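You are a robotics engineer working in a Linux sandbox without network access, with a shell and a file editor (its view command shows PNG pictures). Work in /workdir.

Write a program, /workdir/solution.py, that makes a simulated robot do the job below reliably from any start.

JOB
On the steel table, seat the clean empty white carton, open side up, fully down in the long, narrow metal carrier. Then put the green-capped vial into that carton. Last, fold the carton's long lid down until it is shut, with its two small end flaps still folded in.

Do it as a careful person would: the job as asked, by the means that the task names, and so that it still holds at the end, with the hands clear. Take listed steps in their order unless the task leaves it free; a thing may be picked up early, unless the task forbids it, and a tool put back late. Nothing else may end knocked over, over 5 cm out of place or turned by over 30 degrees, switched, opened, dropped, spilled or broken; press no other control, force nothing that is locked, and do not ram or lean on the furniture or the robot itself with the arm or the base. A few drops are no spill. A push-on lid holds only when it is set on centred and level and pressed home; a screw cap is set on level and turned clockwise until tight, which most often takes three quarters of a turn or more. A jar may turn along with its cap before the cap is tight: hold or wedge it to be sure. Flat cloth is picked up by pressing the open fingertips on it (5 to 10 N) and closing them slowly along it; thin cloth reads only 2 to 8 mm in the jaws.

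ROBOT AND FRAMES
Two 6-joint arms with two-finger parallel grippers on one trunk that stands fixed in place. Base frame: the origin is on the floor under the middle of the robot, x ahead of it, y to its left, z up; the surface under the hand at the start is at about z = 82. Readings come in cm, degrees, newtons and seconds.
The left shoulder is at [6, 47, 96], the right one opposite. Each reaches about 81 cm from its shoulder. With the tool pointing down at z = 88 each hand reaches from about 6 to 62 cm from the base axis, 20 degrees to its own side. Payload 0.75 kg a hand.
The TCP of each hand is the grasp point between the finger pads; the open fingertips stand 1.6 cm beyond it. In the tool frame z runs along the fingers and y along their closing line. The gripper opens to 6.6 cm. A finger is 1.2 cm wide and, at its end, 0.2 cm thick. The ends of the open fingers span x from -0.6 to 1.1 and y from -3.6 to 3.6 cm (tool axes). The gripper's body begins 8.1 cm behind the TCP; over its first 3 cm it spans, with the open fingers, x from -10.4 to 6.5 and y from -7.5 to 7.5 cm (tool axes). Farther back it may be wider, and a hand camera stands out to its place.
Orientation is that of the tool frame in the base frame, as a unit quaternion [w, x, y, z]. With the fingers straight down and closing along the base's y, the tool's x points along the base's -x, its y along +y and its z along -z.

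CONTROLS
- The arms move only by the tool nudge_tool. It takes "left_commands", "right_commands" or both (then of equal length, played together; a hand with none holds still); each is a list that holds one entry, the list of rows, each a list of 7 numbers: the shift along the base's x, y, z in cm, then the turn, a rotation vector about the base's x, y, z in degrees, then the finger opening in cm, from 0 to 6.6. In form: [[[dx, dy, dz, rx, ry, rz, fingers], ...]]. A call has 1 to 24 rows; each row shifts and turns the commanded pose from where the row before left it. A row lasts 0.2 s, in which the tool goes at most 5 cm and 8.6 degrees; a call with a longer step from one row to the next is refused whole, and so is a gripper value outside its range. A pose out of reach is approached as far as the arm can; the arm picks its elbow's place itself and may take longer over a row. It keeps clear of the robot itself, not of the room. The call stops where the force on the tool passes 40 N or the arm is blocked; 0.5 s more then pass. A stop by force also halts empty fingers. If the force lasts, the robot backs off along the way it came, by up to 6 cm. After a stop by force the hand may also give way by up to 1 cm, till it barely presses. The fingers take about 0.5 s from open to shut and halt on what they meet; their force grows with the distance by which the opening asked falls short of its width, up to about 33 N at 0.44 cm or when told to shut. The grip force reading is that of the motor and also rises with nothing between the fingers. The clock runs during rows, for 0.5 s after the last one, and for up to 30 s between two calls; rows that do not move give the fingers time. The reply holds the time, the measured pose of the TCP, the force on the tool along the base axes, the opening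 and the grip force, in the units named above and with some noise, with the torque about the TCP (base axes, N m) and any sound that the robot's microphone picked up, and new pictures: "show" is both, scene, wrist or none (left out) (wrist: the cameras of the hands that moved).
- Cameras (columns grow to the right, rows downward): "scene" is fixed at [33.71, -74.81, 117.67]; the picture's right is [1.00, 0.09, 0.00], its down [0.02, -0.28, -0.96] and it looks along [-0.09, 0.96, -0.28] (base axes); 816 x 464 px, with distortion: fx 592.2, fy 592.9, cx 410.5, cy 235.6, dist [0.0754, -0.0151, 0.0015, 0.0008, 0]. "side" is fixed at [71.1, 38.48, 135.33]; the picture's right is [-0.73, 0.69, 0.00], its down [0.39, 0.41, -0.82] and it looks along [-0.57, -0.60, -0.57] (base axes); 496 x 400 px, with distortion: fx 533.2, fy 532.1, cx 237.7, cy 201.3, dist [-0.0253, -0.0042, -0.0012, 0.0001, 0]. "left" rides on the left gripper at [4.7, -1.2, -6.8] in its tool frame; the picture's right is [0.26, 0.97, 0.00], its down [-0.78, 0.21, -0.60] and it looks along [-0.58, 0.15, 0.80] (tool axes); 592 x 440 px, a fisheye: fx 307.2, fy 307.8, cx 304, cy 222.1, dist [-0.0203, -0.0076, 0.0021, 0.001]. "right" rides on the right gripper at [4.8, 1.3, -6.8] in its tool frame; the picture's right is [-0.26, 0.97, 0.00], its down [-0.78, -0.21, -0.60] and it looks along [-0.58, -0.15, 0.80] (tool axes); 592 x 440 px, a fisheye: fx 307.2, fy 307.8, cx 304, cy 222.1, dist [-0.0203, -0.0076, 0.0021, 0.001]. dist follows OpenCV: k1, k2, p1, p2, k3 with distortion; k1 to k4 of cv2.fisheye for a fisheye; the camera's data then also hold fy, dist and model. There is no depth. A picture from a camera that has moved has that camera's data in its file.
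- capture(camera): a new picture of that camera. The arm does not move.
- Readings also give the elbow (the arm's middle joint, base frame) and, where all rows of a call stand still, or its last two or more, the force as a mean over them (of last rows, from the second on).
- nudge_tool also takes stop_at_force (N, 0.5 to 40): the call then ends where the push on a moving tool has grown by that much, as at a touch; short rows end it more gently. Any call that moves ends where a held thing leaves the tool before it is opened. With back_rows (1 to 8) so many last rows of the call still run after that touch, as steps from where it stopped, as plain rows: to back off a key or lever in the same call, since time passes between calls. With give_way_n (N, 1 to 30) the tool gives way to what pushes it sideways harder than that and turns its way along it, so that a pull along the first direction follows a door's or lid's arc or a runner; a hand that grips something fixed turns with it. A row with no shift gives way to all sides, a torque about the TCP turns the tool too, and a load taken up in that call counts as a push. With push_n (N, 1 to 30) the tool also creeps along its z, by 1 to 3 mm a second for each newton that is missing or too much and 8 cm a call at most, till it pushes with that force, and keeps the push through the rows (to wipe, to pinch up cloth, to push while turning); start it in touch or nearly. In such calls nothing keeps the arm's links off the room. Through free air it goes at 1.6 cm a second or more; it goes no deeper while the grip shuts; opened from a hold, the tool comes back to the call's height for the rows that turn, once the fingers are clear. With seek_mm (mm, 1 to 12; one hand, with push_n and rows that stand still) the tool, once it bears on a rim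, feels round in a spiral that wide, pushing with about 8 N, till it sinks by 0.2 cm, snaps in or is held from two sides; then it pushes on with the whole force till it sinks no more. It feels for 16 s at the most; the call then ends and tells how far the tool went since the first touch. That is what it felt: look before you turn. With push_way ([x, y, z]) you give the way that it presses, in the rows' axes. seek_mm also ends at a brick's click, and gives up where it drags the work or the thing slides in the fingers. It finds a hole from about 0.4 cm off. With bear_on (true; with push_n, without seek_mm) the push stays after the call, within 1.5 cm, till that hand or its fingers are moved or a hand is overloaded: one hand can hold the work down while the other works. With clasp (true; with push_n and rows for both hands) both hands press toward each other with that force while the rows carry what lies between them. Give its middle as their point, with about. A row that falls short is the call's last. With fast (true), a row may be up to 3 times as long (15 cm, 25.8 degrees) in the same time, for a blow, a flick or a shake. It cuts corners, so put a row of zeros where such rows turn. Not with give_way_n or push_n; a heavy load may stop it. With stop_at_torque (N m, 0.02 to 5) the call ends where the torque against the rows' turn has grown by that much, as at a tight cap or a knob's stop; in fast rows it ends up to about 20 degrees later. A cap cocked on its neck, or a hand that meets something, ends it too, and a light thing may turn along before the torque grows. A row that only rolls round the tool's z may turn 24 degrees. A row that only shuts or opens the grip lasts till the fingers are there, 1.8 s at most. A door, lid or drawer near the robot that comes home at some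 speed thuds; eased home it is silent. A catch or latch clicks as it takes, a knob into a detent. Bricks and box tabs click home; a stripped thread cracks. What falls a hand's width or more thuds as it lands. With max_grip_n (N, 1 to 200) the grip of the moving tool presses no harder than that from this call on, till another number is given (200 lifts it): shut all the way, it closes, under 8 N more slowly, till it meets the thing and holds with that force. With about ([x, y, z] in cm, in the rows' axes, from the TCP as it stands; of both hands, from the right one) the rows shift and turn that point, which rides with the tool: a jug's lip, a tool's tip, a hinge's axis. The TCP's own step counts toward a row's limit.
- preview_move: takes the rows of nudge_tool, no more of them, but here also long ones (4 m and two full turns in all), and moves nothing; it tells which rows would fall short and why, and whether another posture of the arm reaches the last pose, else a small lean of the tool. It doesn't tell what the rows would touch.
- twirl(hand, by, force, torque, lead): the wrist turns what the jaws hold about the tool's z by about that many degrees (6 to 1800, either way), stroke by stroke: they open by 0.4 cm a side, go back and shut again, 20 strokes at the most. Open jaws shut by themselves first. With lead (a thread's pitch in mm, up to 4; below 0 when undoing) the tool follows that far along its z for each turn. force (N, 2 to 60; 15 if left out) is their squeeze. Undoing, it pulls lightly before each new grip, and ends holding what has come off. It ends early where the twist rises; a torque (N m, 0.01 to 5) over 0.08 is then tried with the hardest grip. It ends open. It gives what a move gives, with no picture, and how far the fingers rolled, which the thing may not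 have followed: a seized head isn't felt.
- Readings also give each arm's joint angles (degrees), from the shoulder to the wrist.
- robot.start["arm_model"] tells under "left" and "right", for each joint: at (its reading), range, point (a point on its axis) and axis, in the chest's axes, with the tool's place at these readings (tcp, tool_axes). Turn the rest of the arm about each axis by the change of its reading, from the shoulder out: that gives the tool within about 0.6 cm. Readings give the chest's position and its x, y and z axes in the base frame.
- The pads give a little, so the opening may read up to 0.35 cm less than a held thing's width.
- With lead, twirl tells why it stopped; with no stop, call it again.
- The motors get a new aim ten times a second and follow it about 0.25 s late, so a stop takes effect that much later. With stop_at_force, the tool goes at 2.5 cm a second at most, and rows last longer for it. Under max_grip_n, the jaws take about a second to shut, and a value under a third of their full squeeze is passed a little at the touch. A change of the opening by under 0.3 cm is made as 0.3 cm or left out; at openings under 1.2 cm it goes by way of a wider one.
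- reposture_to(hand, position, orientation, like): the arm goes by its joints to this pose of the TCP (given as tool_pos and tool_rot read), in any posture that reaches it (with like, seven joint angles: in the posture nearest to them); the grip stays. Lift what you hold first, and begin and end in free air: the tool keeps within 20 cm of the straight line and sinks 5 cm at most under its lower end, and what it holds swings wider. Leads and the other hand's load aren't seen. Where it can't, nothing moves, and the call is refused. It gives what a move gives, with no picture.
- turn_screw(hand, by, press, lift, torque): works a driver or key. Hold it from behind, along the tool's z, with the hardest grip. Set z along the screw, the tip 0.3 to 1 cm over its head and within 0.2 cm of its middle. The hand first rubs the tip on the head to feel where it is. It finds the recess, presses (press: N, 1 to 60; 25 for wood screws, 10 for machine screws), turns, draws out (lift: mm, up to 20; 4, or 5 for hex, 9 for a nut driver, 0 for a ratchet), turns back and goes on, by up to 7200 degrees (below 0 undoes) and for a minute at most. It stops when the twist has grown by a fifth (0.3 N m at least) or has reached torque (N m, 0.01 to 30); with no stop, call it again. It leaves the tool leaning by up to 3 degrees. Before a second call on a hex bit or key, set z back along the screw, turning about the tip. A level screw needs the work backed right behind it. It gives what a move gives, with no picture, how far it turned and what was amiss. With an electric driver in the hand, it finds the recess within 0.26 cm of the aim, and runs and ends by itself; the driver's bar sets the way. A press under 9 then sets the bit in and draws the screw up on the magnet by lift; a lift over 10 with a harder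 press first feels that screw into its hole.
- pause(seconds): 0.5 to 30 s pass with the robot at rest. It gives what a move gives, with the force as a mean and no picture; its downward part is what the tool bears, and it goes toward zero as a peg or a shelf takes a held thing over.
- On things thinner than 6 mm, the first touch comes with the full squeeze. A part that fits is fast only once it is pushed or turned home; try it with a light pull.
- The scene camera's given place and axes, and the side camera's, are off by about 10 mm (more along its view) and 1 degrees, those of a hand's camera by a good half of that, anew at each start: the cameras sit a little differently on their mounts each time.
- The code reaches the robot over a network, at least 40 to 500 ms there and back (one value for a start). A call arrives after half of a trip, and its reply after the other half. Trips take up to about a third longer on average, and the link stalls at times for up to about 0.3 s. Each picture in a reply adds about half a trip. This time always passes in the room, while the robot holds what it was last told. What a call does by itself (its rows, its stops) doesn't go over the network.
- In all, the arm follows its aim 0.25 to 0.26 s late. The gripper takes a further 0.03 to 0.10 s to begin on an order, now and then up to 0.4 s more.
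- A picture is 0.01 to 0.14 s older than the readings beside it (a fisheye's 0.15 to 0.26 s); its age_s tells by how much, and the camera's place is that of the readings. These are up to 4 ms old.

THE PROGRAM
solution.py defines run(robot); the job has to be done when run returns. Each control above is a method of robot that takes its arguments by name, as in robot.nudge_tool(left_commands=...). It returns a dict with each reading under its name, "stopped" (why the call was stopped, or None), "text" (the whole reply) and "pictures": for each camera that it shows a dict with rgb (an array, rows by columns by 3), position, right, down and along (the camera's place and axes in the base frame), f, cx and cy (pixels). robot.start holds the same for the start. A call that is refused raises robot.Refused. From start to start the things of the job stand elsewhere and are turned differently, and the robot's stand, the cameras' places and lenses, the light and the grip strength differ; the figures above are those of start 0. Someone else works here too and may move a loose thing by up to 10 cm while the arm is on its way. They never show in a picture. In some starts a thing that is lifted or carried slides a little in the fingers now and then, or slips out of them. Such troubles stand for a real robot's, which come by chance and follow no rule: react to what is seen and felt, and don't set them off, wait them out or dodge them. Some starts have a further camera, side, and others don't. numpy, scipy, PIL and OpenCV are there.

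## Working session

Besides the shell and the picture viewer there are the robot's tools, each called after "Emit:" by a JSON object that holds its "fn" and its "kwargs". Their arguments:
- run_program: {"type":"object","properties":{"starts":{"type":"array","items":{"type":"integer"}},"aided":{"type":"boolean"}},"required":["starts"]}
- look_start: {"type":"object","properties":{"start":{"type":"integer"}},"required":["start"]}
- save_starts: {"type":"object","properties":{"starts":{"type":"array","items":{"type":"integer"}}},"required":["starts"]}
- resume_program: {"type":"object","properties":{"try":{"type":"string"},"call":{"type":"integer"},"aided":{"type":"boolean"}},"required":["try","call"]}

Start 0 reads:
t: 0.0
left_tool_pos: [26.92, 10.95, 108.44]
left_tool_rot: [-0.003, 0.0, 1.0, 0.006]
left_ft_force: [-0.7, 0.1, -0.5]
left_torque: [-0.04, -0.01, 0.01]
left_opening: 6.61
left_grip_force: 0.1
left_joint angles: [59.9, 12.4, 0.0, 69.2, 0.0, 99.2, 59.8]
left_elbow: [12.2, 36.39, 124.0]
right_tool_pos: [32.2, -14.75, 104.77]
right_tool_rot: [-0.004, -0.001, 1.0, -0.004]
right_ft_force: [-0.4, -0.2, -0.3]
right_torque: [-0.06, -0.02, -0.01]
right_opening: 6.61
right_grip_force: 0.0
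right_joint angles: [50.8, 11.4, 0.0, 77.7, 0.1, 91.5, 50.7]
right_elbow: [13.39, -37.91, 124.2]
chest position: [-0.0, 0.0, 96.01]
chest axes: [[1.0, 0.0, 0.0], [0.0, 1.0, 0.0], [0.0, 0.0, 1.0]]
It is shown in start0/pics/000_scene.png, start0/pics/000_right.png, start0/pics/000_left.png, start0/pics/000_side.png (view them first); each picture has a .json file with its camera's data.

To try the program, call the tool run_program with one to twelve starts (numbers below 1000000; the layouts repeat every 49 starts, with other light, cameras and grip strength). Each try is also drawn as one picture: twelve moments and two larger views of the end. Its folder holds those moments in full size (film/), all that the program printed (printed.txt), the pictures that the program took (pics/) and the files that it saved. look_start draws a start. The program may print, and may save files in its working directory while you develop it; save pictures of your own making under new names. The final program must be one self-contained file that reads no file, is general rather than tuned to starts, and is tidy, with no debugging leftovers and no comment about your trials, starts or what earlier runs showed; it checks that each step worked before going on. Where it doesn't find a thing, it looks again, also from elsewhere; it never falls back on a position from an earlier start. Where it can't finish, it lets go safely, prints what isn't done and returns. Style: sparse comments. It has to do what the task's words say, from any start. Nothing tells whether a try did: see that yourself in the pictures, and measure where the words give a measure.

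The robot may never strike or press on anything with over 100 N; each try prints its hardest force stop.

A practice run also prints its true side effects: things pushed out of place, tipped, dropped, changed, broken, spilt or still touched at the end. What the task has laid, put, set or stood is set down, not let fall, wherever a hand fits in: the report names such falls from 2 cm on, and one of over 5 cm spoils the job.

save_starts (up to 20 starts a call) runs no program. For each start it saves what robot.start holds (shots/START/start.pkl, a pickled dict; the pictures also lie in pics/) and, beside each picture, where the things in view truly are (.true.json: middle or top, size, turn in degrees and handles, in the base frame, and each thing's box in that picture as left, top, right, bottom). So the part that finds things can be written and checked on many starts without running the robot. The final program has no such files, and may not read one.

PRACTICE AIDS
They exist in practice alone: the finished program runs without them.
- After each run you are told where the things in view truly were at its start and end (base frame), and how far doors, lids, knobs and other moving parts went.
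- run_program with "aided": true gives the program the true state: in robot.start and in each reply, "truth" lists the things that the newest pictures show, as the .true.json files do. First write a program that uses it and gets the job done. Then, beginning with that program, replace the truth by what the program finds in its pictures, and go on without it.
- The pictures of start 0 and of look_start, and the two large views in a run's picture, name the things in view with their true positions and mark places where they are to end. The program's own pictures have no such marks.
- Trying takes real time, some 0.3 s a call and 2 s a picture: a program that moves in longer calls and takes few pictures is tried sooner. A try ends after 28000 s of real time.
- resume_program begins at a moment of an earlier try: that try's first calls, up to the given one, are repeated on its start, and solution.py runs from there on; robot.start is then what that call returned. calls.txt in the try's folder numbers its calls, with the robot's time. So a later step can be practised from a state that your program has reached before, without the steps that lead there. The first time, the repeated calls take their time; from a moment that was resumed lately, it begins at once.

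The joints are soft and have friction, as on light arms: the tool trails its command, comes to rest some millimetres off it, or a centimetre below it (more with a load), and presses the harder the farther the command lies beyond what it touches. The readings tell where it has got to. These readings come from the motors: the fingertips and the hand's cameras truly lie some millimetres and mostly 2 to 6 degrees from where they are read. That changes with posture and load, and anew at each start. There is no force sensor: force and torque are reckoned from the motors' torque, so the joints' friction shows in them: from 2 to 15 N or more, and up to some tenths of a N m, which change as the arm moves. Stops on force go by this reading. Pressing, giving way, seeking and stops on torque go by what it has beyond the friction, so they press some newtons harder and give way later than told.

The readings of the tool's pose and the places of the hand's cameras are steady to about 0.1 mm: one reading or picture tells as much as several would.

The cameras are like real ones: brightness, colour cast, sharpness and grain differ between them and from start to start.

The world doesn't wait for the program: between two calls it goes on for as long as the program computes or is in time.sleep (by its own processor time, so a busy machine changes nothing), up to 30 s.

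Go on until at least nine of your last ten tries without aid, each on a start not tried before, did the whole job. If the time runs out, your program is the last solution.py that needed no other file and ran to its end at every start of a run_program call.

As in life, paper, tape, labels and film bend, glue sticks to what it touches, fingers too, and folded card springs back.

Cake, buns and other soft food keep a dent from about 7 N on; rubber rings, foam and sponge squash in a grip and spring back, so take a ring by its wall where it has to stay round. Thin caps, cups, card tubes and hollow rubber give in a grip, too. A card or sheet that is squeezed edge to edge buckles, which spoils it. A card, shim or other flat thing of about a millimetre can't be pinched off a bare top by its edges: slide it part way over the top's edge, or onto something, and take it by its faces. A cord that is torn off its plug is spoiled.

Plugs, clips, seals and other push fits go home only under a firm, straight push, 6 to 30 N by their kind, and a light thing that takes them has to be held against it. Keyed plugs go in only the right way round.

```bash
cd /workdir; ls -laR . | head -50; for f in start0/pics/*.json; do echo $f; cat $f; echo; done; nproc; free -g; python3 -c "import cv2, scipy, numpy, sys; print(cv2.__version__, scipy.__version__, numpy.__version__, sys.version)"
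```

```text
.:
total 16
drwxr-xr-x  4 agent agent 4096 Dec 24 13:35 .
drwxr-xr-x 22 root  root  4096 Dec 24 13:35 ..
drwxr-xr-x  2 agent agent 4096 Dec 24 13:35 pics
drwxr-xr-x  3 agent agent 4096 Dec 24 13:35 start0

./pics:
total 8
drwxr-xr-x 2 agent agent 4096 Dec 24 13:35 .
drwxr-xr-x 4 agent agent 4096 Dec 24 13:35 ..

./start0:
total 12
drwxr-xr-x 3 agent agent 4096 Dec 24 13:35 .
drwxr-xr-x 4 agent agent 4096 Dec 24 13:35 ..
drwxr-xr-x 2 agent agent 4096 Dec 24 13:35 pics

./start0/pics:
total 1540
drwxr-xr-x 2 agent agent   4096 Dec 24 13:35 .
drwxr-xr-x 3 agent agent   4096 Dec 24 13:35 ..
-rw-r--r-- 1 agent agent    271 Jan  1  1970 000_left.json
-rw-r--r-- 1 agent agent 332804 Jan  1  1970 000_left.png
-rw-r--r-- 1 agent agent    270 Jan  1  1970 000_right.json
-rw-r--r-- 1 agent agent 395623 Jan  1  1970 000_right.png
-rw-r--r-- 1 agent agent    270 Jan  1  1970 000_scene.json
-rw-r--r-- 1 agent agent 489889 Jan  1  1970 000_scene.png
-rw-r--r-- 1 agent agent    275 Jan  1  1970 000_side.json
-rw-r--r-- 1 agent agent 325248 Jan  1  1970 000_side.png
start0/pics/000_left.json
{"position": [22.15, 9.67, 115.24], "right": [-0.2569, 0.9664, 0.0124], "down": [0.7797, 0.1997, 0.5935], "along": [0.5711, 0.1621, -0.8048], "f": 307.2, "cx": 304.0, "cy": 222.1, "fy": 307.8, "dist": [-0.0203, -0.0076, 0.0021, 0.001], "model": "fisheye", "age_s": 0.195}
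start0/pics/000_right.json
{"position": [27.5, -13.55, 111.6], "right": [0.252, 0.9676, -0.0088], "down": [0.7814, -0.1981, 0.5918], "along": [0.5709, -0.156, -0.8061], "f": 307.2, "cx": 304.0, "cy": 222.1, "fy": 307.8, "dist": [-0.0203, -0.0076, 0.0021, 0.001], "model": "fisheye", "age_s": 0.21}
start0/pics/000_scene.json
{"position": [33.71, -74.81, 117.67], "right": [0.996, 0.0894, 0.0], "down": [0.0249, -0.277, -0.9605], "along": [-0.0858, 0.9567, -0.2782], "f": 592.2, "cx": 410.5, "cy": 235.6, "fy": 592.9, "dist": [0.0754, -0.0151, 0.0015, 0.0008, 0], "model": "radial", "age_s": 0.1}
start0/pics/000_side.json
{"position": [71.1, 38.48, 135.33], "right": [-0.7265, 0.6872, 0.0], "down": [0.3901, 0.4124, -0.8233], "along": [-0.5658, -0.5981, -0.5676], "f": 533.2, "cx": 237.7, "cy": 201.3, "fy": 532.1, "dist": [-0.0253, -0.0042, -0.0012, 0.0001, 0], "model": "radial", "age_s": 0.102}
2
               total        used        free      shared  buff/cache   available
Mem:               3           0           3           0           0           3
Swap:              0           0           0
4.12.0 1.16.1 2.3.5 3.13.15 (main, Aug  5 2026, 12:25:43) [GCC 15.3.0]
```

View /workdir/start0/pics/000_scene.png

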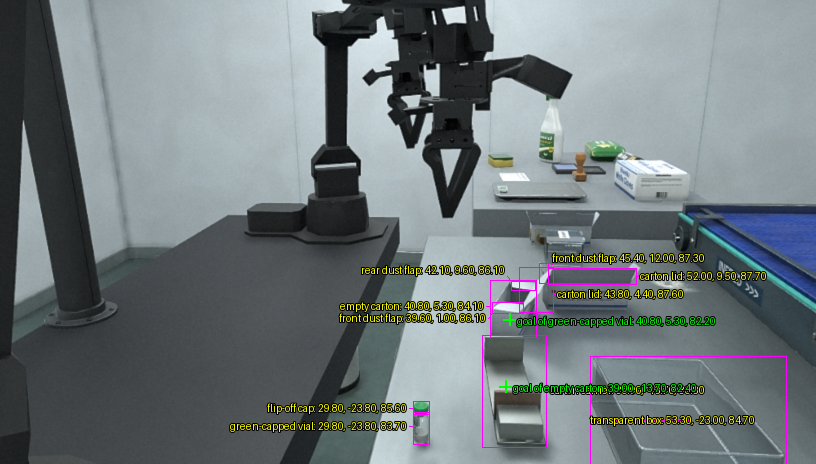

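View /workdir/start0/pics/000_right.png

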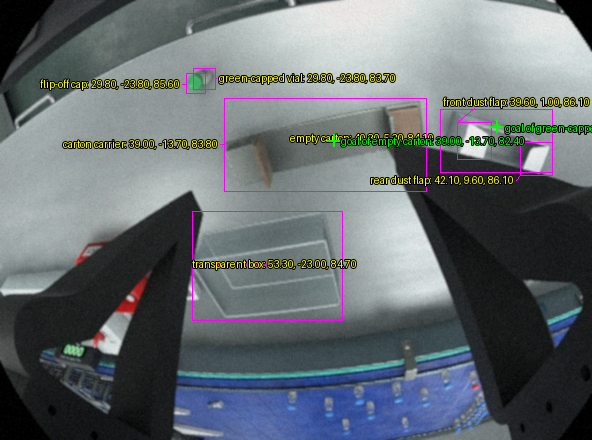

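View /workdir/start0/pics/000_left.png

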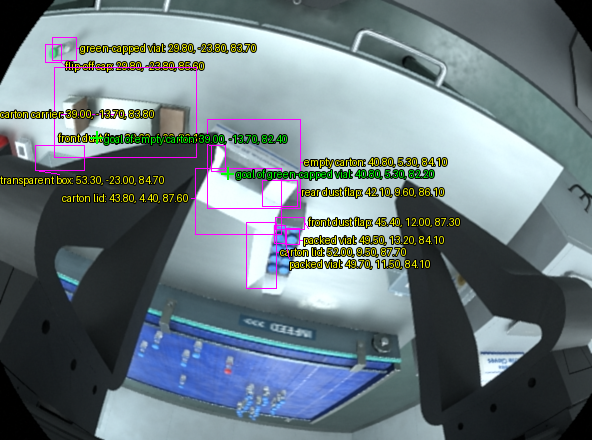

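View /workdir/start0/pics/000_side.png

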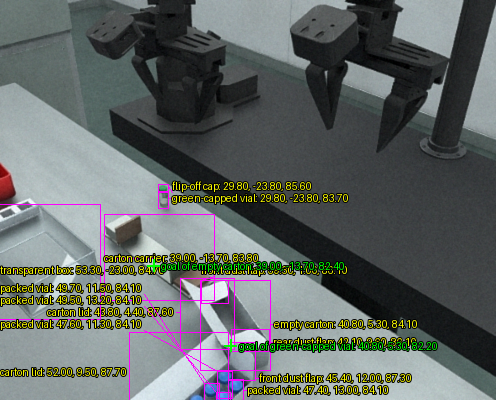

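Emit:
{"fn": "save_starts", "kwargs": {"starts": [0,1,2,3,4,5,6,7,8,9,10,11,12,13,14,15,16,17,18,19]}}

```text
shots/0: start.pkl, pics/000_scene.true.json, pics/000_right.true.json, pics/000_left.true.json, pics/000_side.true.json
shots/1: start.pkl, pics/000_scene.true.json, pics/000_right.true.json, pics/000_left.true.json, pics/000_side.true.json
shots/2: start.pkl, pics/000_scene.true.json, pics/000_right.true.json, pics/000_left.true.json, pics/000_side.true.json
shots/3: start.pkl, pics/000_scene.true.json, pics/000_right.true.json, pics/000_left.true.json, pics/000_side.true.json
shots/4: start.pkl, pics/000_scene.true.json, pics/000_right.true.json, pics/000_left.true.json, pics/000_side.true.json
shots/5: start.pkl, pics/000_scene.true.json, pics/000_right.true.json, pics/000_left.true.json, pics/000_side.true.json
shots/6: start.pkl, pics/000_scene.true.json, pics/000_right.true.json, pics/000_left.true.json, pics/000_side.true.json
shots/7: start.pkl, pics/000_scene.true.json, pics/000_right.true.json, pics/000_left.true.json, pics/000_side.true.json
shots/8: start.pkl, pics/000_scene.true.json, pics/000_right.true.json, pics/000_left.true.json, pics/000_side.true.json
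shots/9: start.pkl, pics/000_scene.true.json, pics/000_right.true.json, pics/000_left.true.json, pics/000_side.true.json
shots/10: start.pkl, pics/000_scene.true.json, pics/000_right.true.json, pics/000_left.true.json, pics/000_side.true.json
shots/11: start.pkl, pics/000_scene.true.json, pics/000_right.true.json, pics/000_left.true.json, pics/000_side.true.json
shots/12: start.pkl, pics/000_scene.true.json, pics/000_right.true.json, pics/000_left.true.json, pics/000_side.true.json
shots/13: start.pkl, pics/000_scene.true.json, pics/000_right.true.json, pics/000_left.true.json, pics/000_side.true.json
shots/14: start.pkl, pics/000_scene.true.json, pics/000_right.true.json, pics/000_left.true.json, pics/000_side.true.json
shots/15: start.pkl, pics/000_scene.true.json, pics/000_right.true.json, pics/000_left.true.json, pics/000_side.true.json
shots/16: start.pkl, pics/000_scene.true.json, pics/000_right.true.json, pics/000_left.true.json, pics/000_side.true.json
shots/17: start.pkl, pics/000_scene.true.json, pics/000_right.true.json, pics/000_left.true.json, pics/000_side.true.json
shots/18: start.pkl, pics/000_scene.true.json, pics/000_right.true.json, pics/000_left.true.json, pics/000_side.true.json
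shots/19: start.pkl, pics/000_scene.true.json, pics/000_right.true.json, pics/000_left.true.json, pics/000_side.true.json
```

```bash
cd /workdir; ls -R shots/0; cat shots/0/pics/000_left.true.json | python3 -m json.tool --compact; echo; cat shots/0/pics/000_scene.true.json; python3 -c "
import pickle
s=pickle.load(open('shots/0/start.pkl','rb'))
for k,v in s.items():
    if k=='pictures':
        for c,p in v.items(): print(c,{a:(b if a!='rgb' else b.shape) for a,b in p.items()})
    else: print(k,repr(v))
"
```

```text
shots/0:
pics
start.pkl

shots/0/pics:
000_left.json
000_left.png
000_left.true.json
000_right.json
000_right.png
000_right.true.json
000_scene.json
000_scene.png
000_scene.true.json
000_side.json
000_side.png
000_side.true.json
{"time_s":0.0,"things":[{"name":"empty carton","centre":[40.8,5.3,84.1],"size":[3.8,11.8,4.1],"yaw":-16.0,"tilt":0,"foot_top_z":[82.0,86.1],"box":[207,119,300,208]},{"name":"carton carrier","top":[39.0,-13.7,82.4],"size":[4.6,12.2],"yaw":3.0},{"name":"green-capped vial","centre":[29.8,-23.8,83.7],"size":[1.6,1.6,3.4],"yaw":-90.0,"tilt":0,"foot_top_z":[82.0,85.4],"box":[52,37,76,60]},{"name":"empty carton","top":[40.8,5.3,82.2],"size":[3.5,11.5],"yaw":-16.0},{"name":"carton lid","centre":[43.8,4.4,87.6],"handles":[[44.7,4.2,88.8]],"moves":"turns","axis":[0.28,0.96,0.0],"pivot":[42.6,4.8,86.2],"now":130.2,"shut_open":[0.0,165.0],"box":[195,168,281,234]},{"name":"flip-off cap","centre":[29.8,-23.8,85.6],"size":[1.5,1.5,0.4],"yaw":-90.0,"tilt":0,"foot_top_z":[85.4,85.8],"box":[45,44,61,62]},{"name":"carton carrier","centre":[39.0,-13.7,83.8],"size":[4.7,20.4,3.6],"yaw":3.0,"tilt":0,"foot_top_z":[82.0,85.6],"box":[54,67,196,157]},{"name":"front dust flap","centre":[39.6,1.0,86.1],"handles":[[39.9,2.0,86.1]],"moves":"turns","axis":[0.96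,-0.28,0.0],"pivot":[39.2,-0.4,86.1],"now":-0.0,"shut_open":[0.0,150.0],"box":[211,145,225,171]},{"name":"rear dust flap","centre":[42.1,9.6,86.1],"handles":[[41.7,8.6,86.1]],"moves":"turns","axis":[-0.96,0.28,0.0],"pivot":[42.4,11.0,86.1],"now":-0.0,"shut_open":[0.0,150.0],"box":[262,180,297,206]},{"name":"front dust flap","centre":[45.4,12.0,87.3],"handles":[[44.9,12.0,88.3]],"moves":"turns","axis":[0.07,-1.0,0.0],"pivot":[45.9,12.1,86.0],"now":112.0,"shut_open":[0.0,150.0],"box":[275,217,304,229]},{"name":"transparent box","centre":[53.3,-23.0,84.7],"size":[16.0,11.0,5.5],"yaw":-88.0,"tilt":0,"foot_top_z":[82.0,87.5],"box":[35,145,84,170]},{"name":"packed vial","centre":[47.6,11.3,84.1],"size":[1.6,1.6,3.8],"yaw":-75.0,"tilt":0,"foot_top_z":[82.2,86.0]},{"name":"packed vial","centre":[47.4,13.0,84.1],"size":[1.6,1.6,3.8],"yaw":153.0,"tilt":0,"foot_top_z":[82.2,86.0]},{"name":"carton lid","centre":[52.0,9.5,87.7],"handles":[[52.1,8.6,89.0]],"moves":"turns","axis":[1.0,0.07,0.0],"pivot":[51.9,10.6,86.2],"now":125.0,"shut_open":[0.0,165.0],"box":[246,222,276,288]},{"name":"packed vial","centre":[49.5,13.2,84.1],"size":[1.6,1.6,3.8],"yaw":81.0,"tilt":0,"foot_top_z":[82.2,86.0],"box":[286,228,299,244]},{"name":"packed vial","centre":[49.7,11.5,84.1],"size":[1.6,1.6,3.8],"yaw":-37.0,"tilt":0,"foot_top_z":[82.2,86.0],"box":[274,225,285,243]}]}

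{"time_s": 0.0, "things": [{"name": "empty carton", "centre": [40.8, 5.3, 84.1], "size": [3.8, 11.8, 4.1], "yaw": -16.0, "tilt": 0, "foot_top_z": [82.0, 86.1], "box": [490, 280, 536, 337]}, {"name": "carton carrier", "top": [39.0, -13.7, 82.4], "size": [4.6, 12.2], "yaw": 3.0}, {"name": "green-capped vial", "centre": [29.8, -23.8, 83.7], "size": [1.6, 1.6, 3.4], "yaw": -90.0, "tilt": 0, "foot_top_z": [82.0, 85.4], "box": [413, 412, 429, 444]}, {"name": "empty carton", "top": [40.8, 5.3, 82.2], "size": [3.5, 11.5], "yaw": -16.0}, {"name": "carton lid", "centre": [43.8, 4.4, 87.6], "handles": [[44.7, 4.2, 88.8]], "moves": "turns", "axis": [0.28, 0.96, 0.0], "pivot": [42.6, 4.8, 86.2], "now": 130.2, "shut_open": [0.0, 165.0], "box": [519, 267, 553, 312]}, {"name": "flip-off cap", "centre": [29.8, -23.8, 85.6], "size": [1.5, 1.5, 0.4], "yaw": -90.0, "tilt": 0, "foot_top_z": [85.4, 85.8], "box": [413, 401, 429, 414]}, {"name": "carton carrier", "centre": [39.0, -13.7, 83.8], "size": [4.7, 20.4, 3.6], "yaw": 3.0, "tilt": 0, "foot_top_z": [82.0, 85.6], "box": [482, 335, 546, 447]}, {"name": "front dust flap", "centre": [39.6, 1.0, 86.1], "handles": [[39.9, 2.0, 86.1]], "moves": "turns", "axis": [0.96, -0.28, 0.0], "pivot": [39.2, -0.4, 86.1], "now": -0.0, "shut_open": [0.0, 150.0], "box": [492, 302, 523, 313]}, {"name": "rear dust flap", "centre": [42.1, 9.6, 86.1], "handles": [[41.7, 8.6, 86.1]], "moves": "turns", "axis": [-0.96, 0.28, 0.0], "pivot": [42.4, 11.0, 86.1], "now": -0.0, "shut_open": [0.0, 150.0], "box": [511, 281, 535, 290]}, {"name": "front dust flap", "centre": [45.4, 12.0, 87.3], "handles": [[44.9, 12.0, 88.3]], "moves": "turns", "axis": [0.07, -1.0, 0.0], "pivot": [45.9, 12.1, 86.0], "now": 112.0, "shut_open": [0.0, 150.0], "box": [539, 263, 548, 283]}, {"name":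 "transparent box", "centre": [53.3, -23.0, 84.7], "size": [16.0, 11.0, 5.5], "yaw": -88.0, "tilt": 0, "foot_top_z": [82.0, 87.5], "box": [590, 356, 786, 480]}, {"name": "packed vial", "centre": [47.6, 11.3, 84.1], "size": [1.6, 1.6, 3.8], "yaw": -75.0, "tilt": 0, "foot_top_z": [82.2, 86.0]}, {"name": "packed vial", "centre": [47.4, 13.0, 84.1], "size": [1.6, 1.6, 3.8], "yaw": 153.0, "tilt": 0, "foot_top_z": [82.2, 86.0]}, {"name": "carton lid", "centre": [52.0, 9.5, 87.7], "handles": [[52.1, 8.6, 89.0]], "moves": "turns", "axis": [1.0, 0.07, 0.0], "pivot": [51.9, 10.6, 86.2], "now": 125.0, "shut_open": [0.0, 165.0], "box": [548, 268, 636, 284]}, {"name": "packed vial", "centre": [49.5, 13.2, 84.1], "size": [1.6, 1.6, 3.8], "yaw": 81.0, "tilt": 0, "foot_top_z": [82.2, 86.0]}, {"name": "packed vial", "centre": [49.7, 11.5, 84.1], "size": [1.6, 1.6, 3.8], "yaw": -37.0, "tilt": 0, "foot_top_z": [82.2, 86.0]}]}stopped None
text 't: 0.0\nleft_tool_pos: [26.92, 10.95, 108.44]\nleft_tool_rot: [-0.003, 0.0, 1.0, 0.006]\nleft_ft_force: [-0.7, 0.1, -0.5]\nleft_torque: [-0.04, -0.01, 0.01]\nleft_opening: 6.61\nleft_grip_force: 0.1\nleft_joint angles: [59.9, 12.4, 0.0, 69.2, 0.0, 99.2, 59.8]\nleft_elbow: [12.2, 36.39, 124.0]\nright_tool_pos: [32.2, -14.75, 104.77]\nright_tool_rot: [-0.004, -0.001, 1.0, -0.004]\nright_ft_force: [-0.4, -0.2, -0.3]\nright_torque: [-0.06, -0.02, -0.01]\nright_opening: 6.61\nright_grip_force: 0.0\nright_joint angles: [50.8, 11.4, 0.0, 77.7, 0.1, 91.5, 50.7]\nright_elbow: [13.39, -37.91, 124.2]\nchest position: [-0.0, 0.0, 96.01]\nchest axes: [[1.0, 0.0, 0.0], [0.0, 1.0, 0.0], [0.0, 0.0, 1.0]]'
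t 0.0
left_tool_pos [26.92, 10.95, 108.44]
left_tool_rot [-0.003, 0.0, 1.0, 0.006]
left_ft_force [-0.7, 0.1, -0.5]
left_torque [-0.04, -0.01, 0.01]
left_opening 6.61
left_grip_force 0.1
left_joint angles [59.9, 12.4, 0.0, 69.2, 0.0, 99.2, 59.8]
left_elbow [12.2, 36.39, 124.0]
right_tool_pos [32.2, -14.75, 104.77]
right_tool_rot [-0.004, -0.001, 1.0, -0.004]
right_ft_force [-0.4, -0.2, -0.3]
right_torque [-0.06, -0.02, -0.01]
right_opening 6.61
right_grip_force 0.0
right_joint angles [50.8, 11.4, 0.0, 77.7, 0.1, 91.5, 50.7]
right_elbow [13.39, -37.91, 124.2]
chest position [-0.0, 0.0, 96.01]
chest axes [[1.0, 0.0, 0.0], [0.0, 1.0, 0.0], [0.0, 0.0, 1.0]]
scene {'position': array([ 33.71, -74.81, 117.67]), 'right': array([0.996 , 0.0894, 0.    ]), 'down': array([ 0.0249, -0.277 , -0.9605]), 'along': array([-0.0858,  0.9567, -0.2782]), 'f': 592.2, 'cx': 410.5, 'cy': 235.6, 'fy': 592.9, 'dist': array([ 0.0754, -0.0151,  0.0015,  0.0008,  0.    ]), 'model': 'radial', 'age_s': 0.1, 'rgb': (464, 816, 3)}
right {'position': array([ 27.5 , -13.55, 111.6 ]), 'right': array([ 0.252 ,  0.9676, -0.0088]), 'down': array([ 0.7814, -0.1981,  0.5918]), 'along': array([ 0.5709, -0.156 , -0.8061]), 'f': 307.2, 'cx': 304.0, 'cy': 222.1, 'fy': 307.8, 'dist': array([-0.0203, -0.0076,  0.0021,  0.001 ]), 'model': 'fisheye', 'age_s': 0.21, 'rgb': (440, 592, 3)}
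left {'position': array([ 22.15,   9.67, 115.24]), 'right': array([-0.2569,  0.9664,  0.0124]), 'down': array([0.7797, 0.1997, 0.5935]), 'along': array([ 0.5711,  0.1621, -0.8048]), 'f': 307.2, 'cx': 304.0, 'cy': 222.1, 'fy': 307.8, 'dist': array([-0.0203, -0.0076,  0.0021,  0.001 ]), 'model': 'fisheye', 'age_s': 0.195, 'rgb': (440, 592, 3)}
side {'position': array([ 71.1 ,  38.48, 135.33]), 'right': array([-0.7265,  0.6872,  0.    ]), 'down': array([ 0.3901,  0.4124, -0.8233]), 'along': array([-0.5658, -0.5981, -0.5676]), 'f': 533.2, 'cx': 237.7, 'cy': 201.3, 'fy': 532.1, 'dist': array([-0.0253, -0.0042, -0.0012,  0.0001,  0.    ]), 'model': 'radial', 'age_s': 0.102, 'rgb': (400, 496, 3)}
arm_model {'left': {'at': [59.88, 12.44, 0.01, 69.17, 0.03, 99.18, 59.81], 'range': [[-175.0, 175.0], [-104.0, 70.0], [0.0, 0.0], [2.0, 178.0], [-175.0, 175.0], [-105.0, 126.0], [-175.0, 175.0]], 'point': [[6.0, 47.0, -4.81], [6.0, 47.0, 0.0], [6.0, 47.0, 0.0], [12.16, 36.38, 28.01], [22.09, 19.27, 30.93], [27.05, 10.71, 32.39], [26.98, 10.83, 21.92]], 'axis': [[0.0, 0.0, -1.0], [0.865, 0.5018, 0.0], [0.0, 0.0, 0.0], [0.865, 0.5018, 0.0], [-0.4964, 0.8557, -0.1459], [0.865, 0.5017, -0.0005], [0.0073, -0.0116, 0.9999]], 'slides': [False, False, False, False, False, False, False], 'tcp': [26.91, 10.94, 12.42], 'tool_axes': [[-1.0, 0.0005, 0.0065], [0.0006, 0.9999, 0.0116], [-0.0065, 0.0116, -0.9999]]}, 'right': {'at': [50.84, 11.37, 0.0, 77.67, 0.13, 91.55, 50.67], 'range': [[-175.0, 175.0], [-104.0, 70.0], [0.0, 0.0], [2.0, 178.0], [-175.0, 175.0], [-105.0, 126.0], [-175.0, 175.0]], 'point': [[6.0, -47.0, -4.8], [6.0, -47.0, 0.0], [6.0, -47.0, 0.0], [13.42, -37.89, 28.24], [26.05, -22.38, 28.57], [32.36, -14.63, 28.74], [32.28, -14.7, 18.27]], 'axis': [[0.0, 0.0, 1.0], [-0.7754, 0.6315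, 0.0], [0.0, 0.0, 0.0], [-0.7754, 0.6315, 0.0], [0.6314, 0.7753, 0.0168], [-0.7754, 0.6314, 0.0022], [-0.0082, -0.0065, -0.9999]], 'slides': [False, False, False, False, False, False, False], 'tcp': [32.21, -14.76, 8.77], 'tool_axes': [[-1.0, -0.0023, 0.0074], [-0.0024, 1.0, -0.0065], [-0.0074, -0.0065, -1.0]]}}
```

Emit:
{"fn": "save_starts", "kwargs": {"starts": [20,21,22,23,24,25,26,27,28,29,30,31,32,33,34,35,36,37,38,39]}}

```text
shots/20: start.pkl, pics/000_scene.true.json, pics/000_right.true.json, pics/000_left.true.json, pics/000_side.true.json
shots/21: start.pkl, pics/000_scene.true.json, pics/000_right.true.json, pics/000_left.true.json, pics/000_side.true.json
shots/22: start.pkl, pics/000_scene.true.json, pics/000_right.true.json, pics/000_left.true.json, pics/000_side.true.json
shots/23: start.pkl, pics/000_scene.true.json, pics/000_right.true.json, pics/000_left.true.json, pics/000_side.true.json
shots/24: start.pkl, pics/000_scene.true.json, pics/000_right.true.json, pics/000_left.true.json, pics/000_side.true.json
shots/25: start.pkl, pics/000_scene.true.json, pics/000_right.true.json, pics/000_left.true.json, pics/000_side.true.json
shots/26: start.pkl, pics/000_scene.true.json, pics/000_right.true.json, pics/000_left.true.json, pics/000_side.true.json
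shots/27: start.pkl, pics/000_scene.true.json, pics/000_right.true.json, pics/000_left.true.json, pics/000_side.true.json
shots/28: start.pkl, pics/000_scene.true.json, pics/000_right.true.json, pics/000_left.true.json, pics/000_side.true.json
shots/29: start.pkl, pics/000_scene.true.json, pics/000_right.true.json, pics/000_left.true.json, pics/000_side.true.json
shots/30: start.pkl, pics/000_scene.true.json, pics/000_right.true.json, pics/000_left.true.json, pics/000_side.true.json
shots/31: start.pkl, pics/000_scene.true.json, pics/000_right.true.json, pics/000_left.true.json, pics/000_side.true.json
shots/32: start.pkl, pics/000_scene.true.json, pics/000_right.true.json, pics/000_left.true.json, pics/000_side.true.json
shots/33: start.pkl, pics/000_scene.true.json, pics/000_right.true.json, pics/000_left.true.json, pics/000_side.true.json
shots/34: start.pkl, pics/000_scene.true.json, pics/000_right.true.json, pics/000_left.true.json, pics/000_side.true.json
shots/35: start.pkl, pics/000_scene.true.json, pics/000_right.true.json, pics/000_left.true.json, pics/000_side.true.json
shots/36: start.pkl, pics/000_scene.true.json, pics/000_right.true.json, pics/000_left.true.json, pics/000_side.true.json
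shots/37: start.pkl, pics/000_scene.true.json, pics/000_right.true.json, pics/000_left.true.json, pics/000_side.true.json
shots/38: start.pkl, pics/000_scene.true.json, pics/000_right.true.json, pics/000_left.true.json, pics/000_side.true.json
shots/39: start.pkl, pics/000_scene.true.json, pics/000_right.true.json, pics/000_left.true.json, pics/000_side.true.json
```

Emit:
{"fn": "save_starts", "kwargs": {"starts": [40,41,42,43,44,45,46,47,48]}}

```text
shots/40: start.pkl, pics/000_scene.true.json, pics/000_right.true.json, pics/000_left.true.json, pics/000_side.true.json
shots/41: start.pkl, pics/000_scene.true.json, pics/000_right.true.json, pics/000_left.true.json, pics/000_side.true.json
shots/42: start.pkl, pics/000_scene.true.json, pics/000_right.true.json, pics/000_left.true.json, pics/000_side.true.json
shots/43: start.pkl, pics/000_scene.true.json, pics/000_right.true.json, pics/000_left.true.json, pics/000_side.true.json
shots/44: start.pkl, pics/000_scene.true.json, pics/000_right.true.json, pics/000_left.true.json, pics/000_side.true.json
shots/45: start.pkl, pics/000_scene.true.json, pics/000_right.true.json, pics/000_left.true.json, pics/000_side.true.json
shots/46: start.pkl, pics/000_scene.true.json, pics/000_right.true.json, pics/000_left.true.json, pics/000_side.true.json
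shots/47: start.pkl, pics/000_scene.true.json, pics/000_right.true.json, pics/000_left.true.json, pics/000_side.true.json
shots/48: start.pkl, pics/000_scene.true.json, pics/000_right.true.json, pics/000_left.true.json, pics/000_side.true.json
```

```bash
cd /workdir; mkdir -p dev view; cat > dev/tab.py <<'E'
import json,pickle,glob
for s in range(49):
    T={}
    lids=[]
    names=set()
    for f in glob.glob(f'shots/{s}/pics/*.true.json'):
        for t in json.load(open(f))['things']:
            names.add(t['name'])
            if 'size' in t and 'centre' in t and t['name']!='packed vial': T[t['name']]=t
            if t['name']=='carton lid': lids.append(t)
    st=pickle.load(open(f'shots/{s}/start.pkl','rb'))
    c=T['empty carton'];k=T['carton carrier'];v=T['green-capped vial']
    l=min(lids,key=lambda t:(t['pivot'][0]-c['centre'][0])**2+(t['pivot'][1]-c['centre'][1])**2)
    o=[t for t in lids if t['pivot']!=l['pivot']]
    print(s,'C',c['centre'],c['yaw'],c['size'],'lid',l['now'],l['axis'][:2],'| K',k['centre'],k['yaw'],k['size'],'| V',v['centre'],v['size'],'| other',o[0]['pivot'][:2] if o else None,o[0]['axis'][:2] if o else None, T.get('transparent box',{}).get('centre'))
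    if s<49: print('     ',st['left_tool_pos'],st['right_tool_pos'],list(st['pictures']),st['chest position'],names-{'carton lid','empty carton','carton carrier','green-capped vial','flip-off cap','front dust flap','rear dust flap','packed vial','transparent box'})
E
python3 dev/tab.py
```

```text
0 C [40.8, 5.3, 84.1] -16.0 [3.8, 11.8, 4.1] lid 130.2 [0.28, 0.96] | K [39.0, -13.7, 83.8] 3.0 [4.7, 20.4, 3.6] | V [29.8, -23.8, 83.7] [1.6, 1.6, 3.4] | other [51.9, 10.6] [1.0, 0.07] [53.3, -23.0, 84.7]
      [26.92, 10.95, 108.44] [32.2, -14.75, 104.77] ['scene', 'right', 'left', 'side'] [-0.0, 0.0, 96.01] set()Traceback (most recent call last):
  File "/workdir/dev/tab.py", line 12, in <module>
    c=T['empty carton'];k=T['carton carrier'];v=T['green-capped vial']
                          ~^^^^^^^^^^^^^^^^^^
KeyError: 'carton carrier'
```

```bash
cd /workdir; python3 -c "
import cv2,numpy as np
ims=[cv2.imread(f'shots/0/pics/000_{c}.png') for c in ['scene','side','left','right']]
cv2.imwrite('view/a.png',cv2.resize(ims[0][200:464,380:816],None,fx=3.5,fy=3.5,interpolation=cv2.INTER_CUBIC))
cv2.imwrite('view/b.png',cv2.resize(ims[1][160:400,0:330],None,fx=4,fy=4,interpolation=cv2.INTER_CUBIC))
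cv2.imwrite('view/c.png',cv2.resize(ims[2],None,fx=2.5,fy=2.5,interpolation=cv2.INTER_CUBIC))
cv2.imwrite('view/d.png',cv2.resize(ims[3],None,fx=2.5,fy=2.5,interpolation=cv2.INTER_CUBIC))
"
```

```text
(no output)
```

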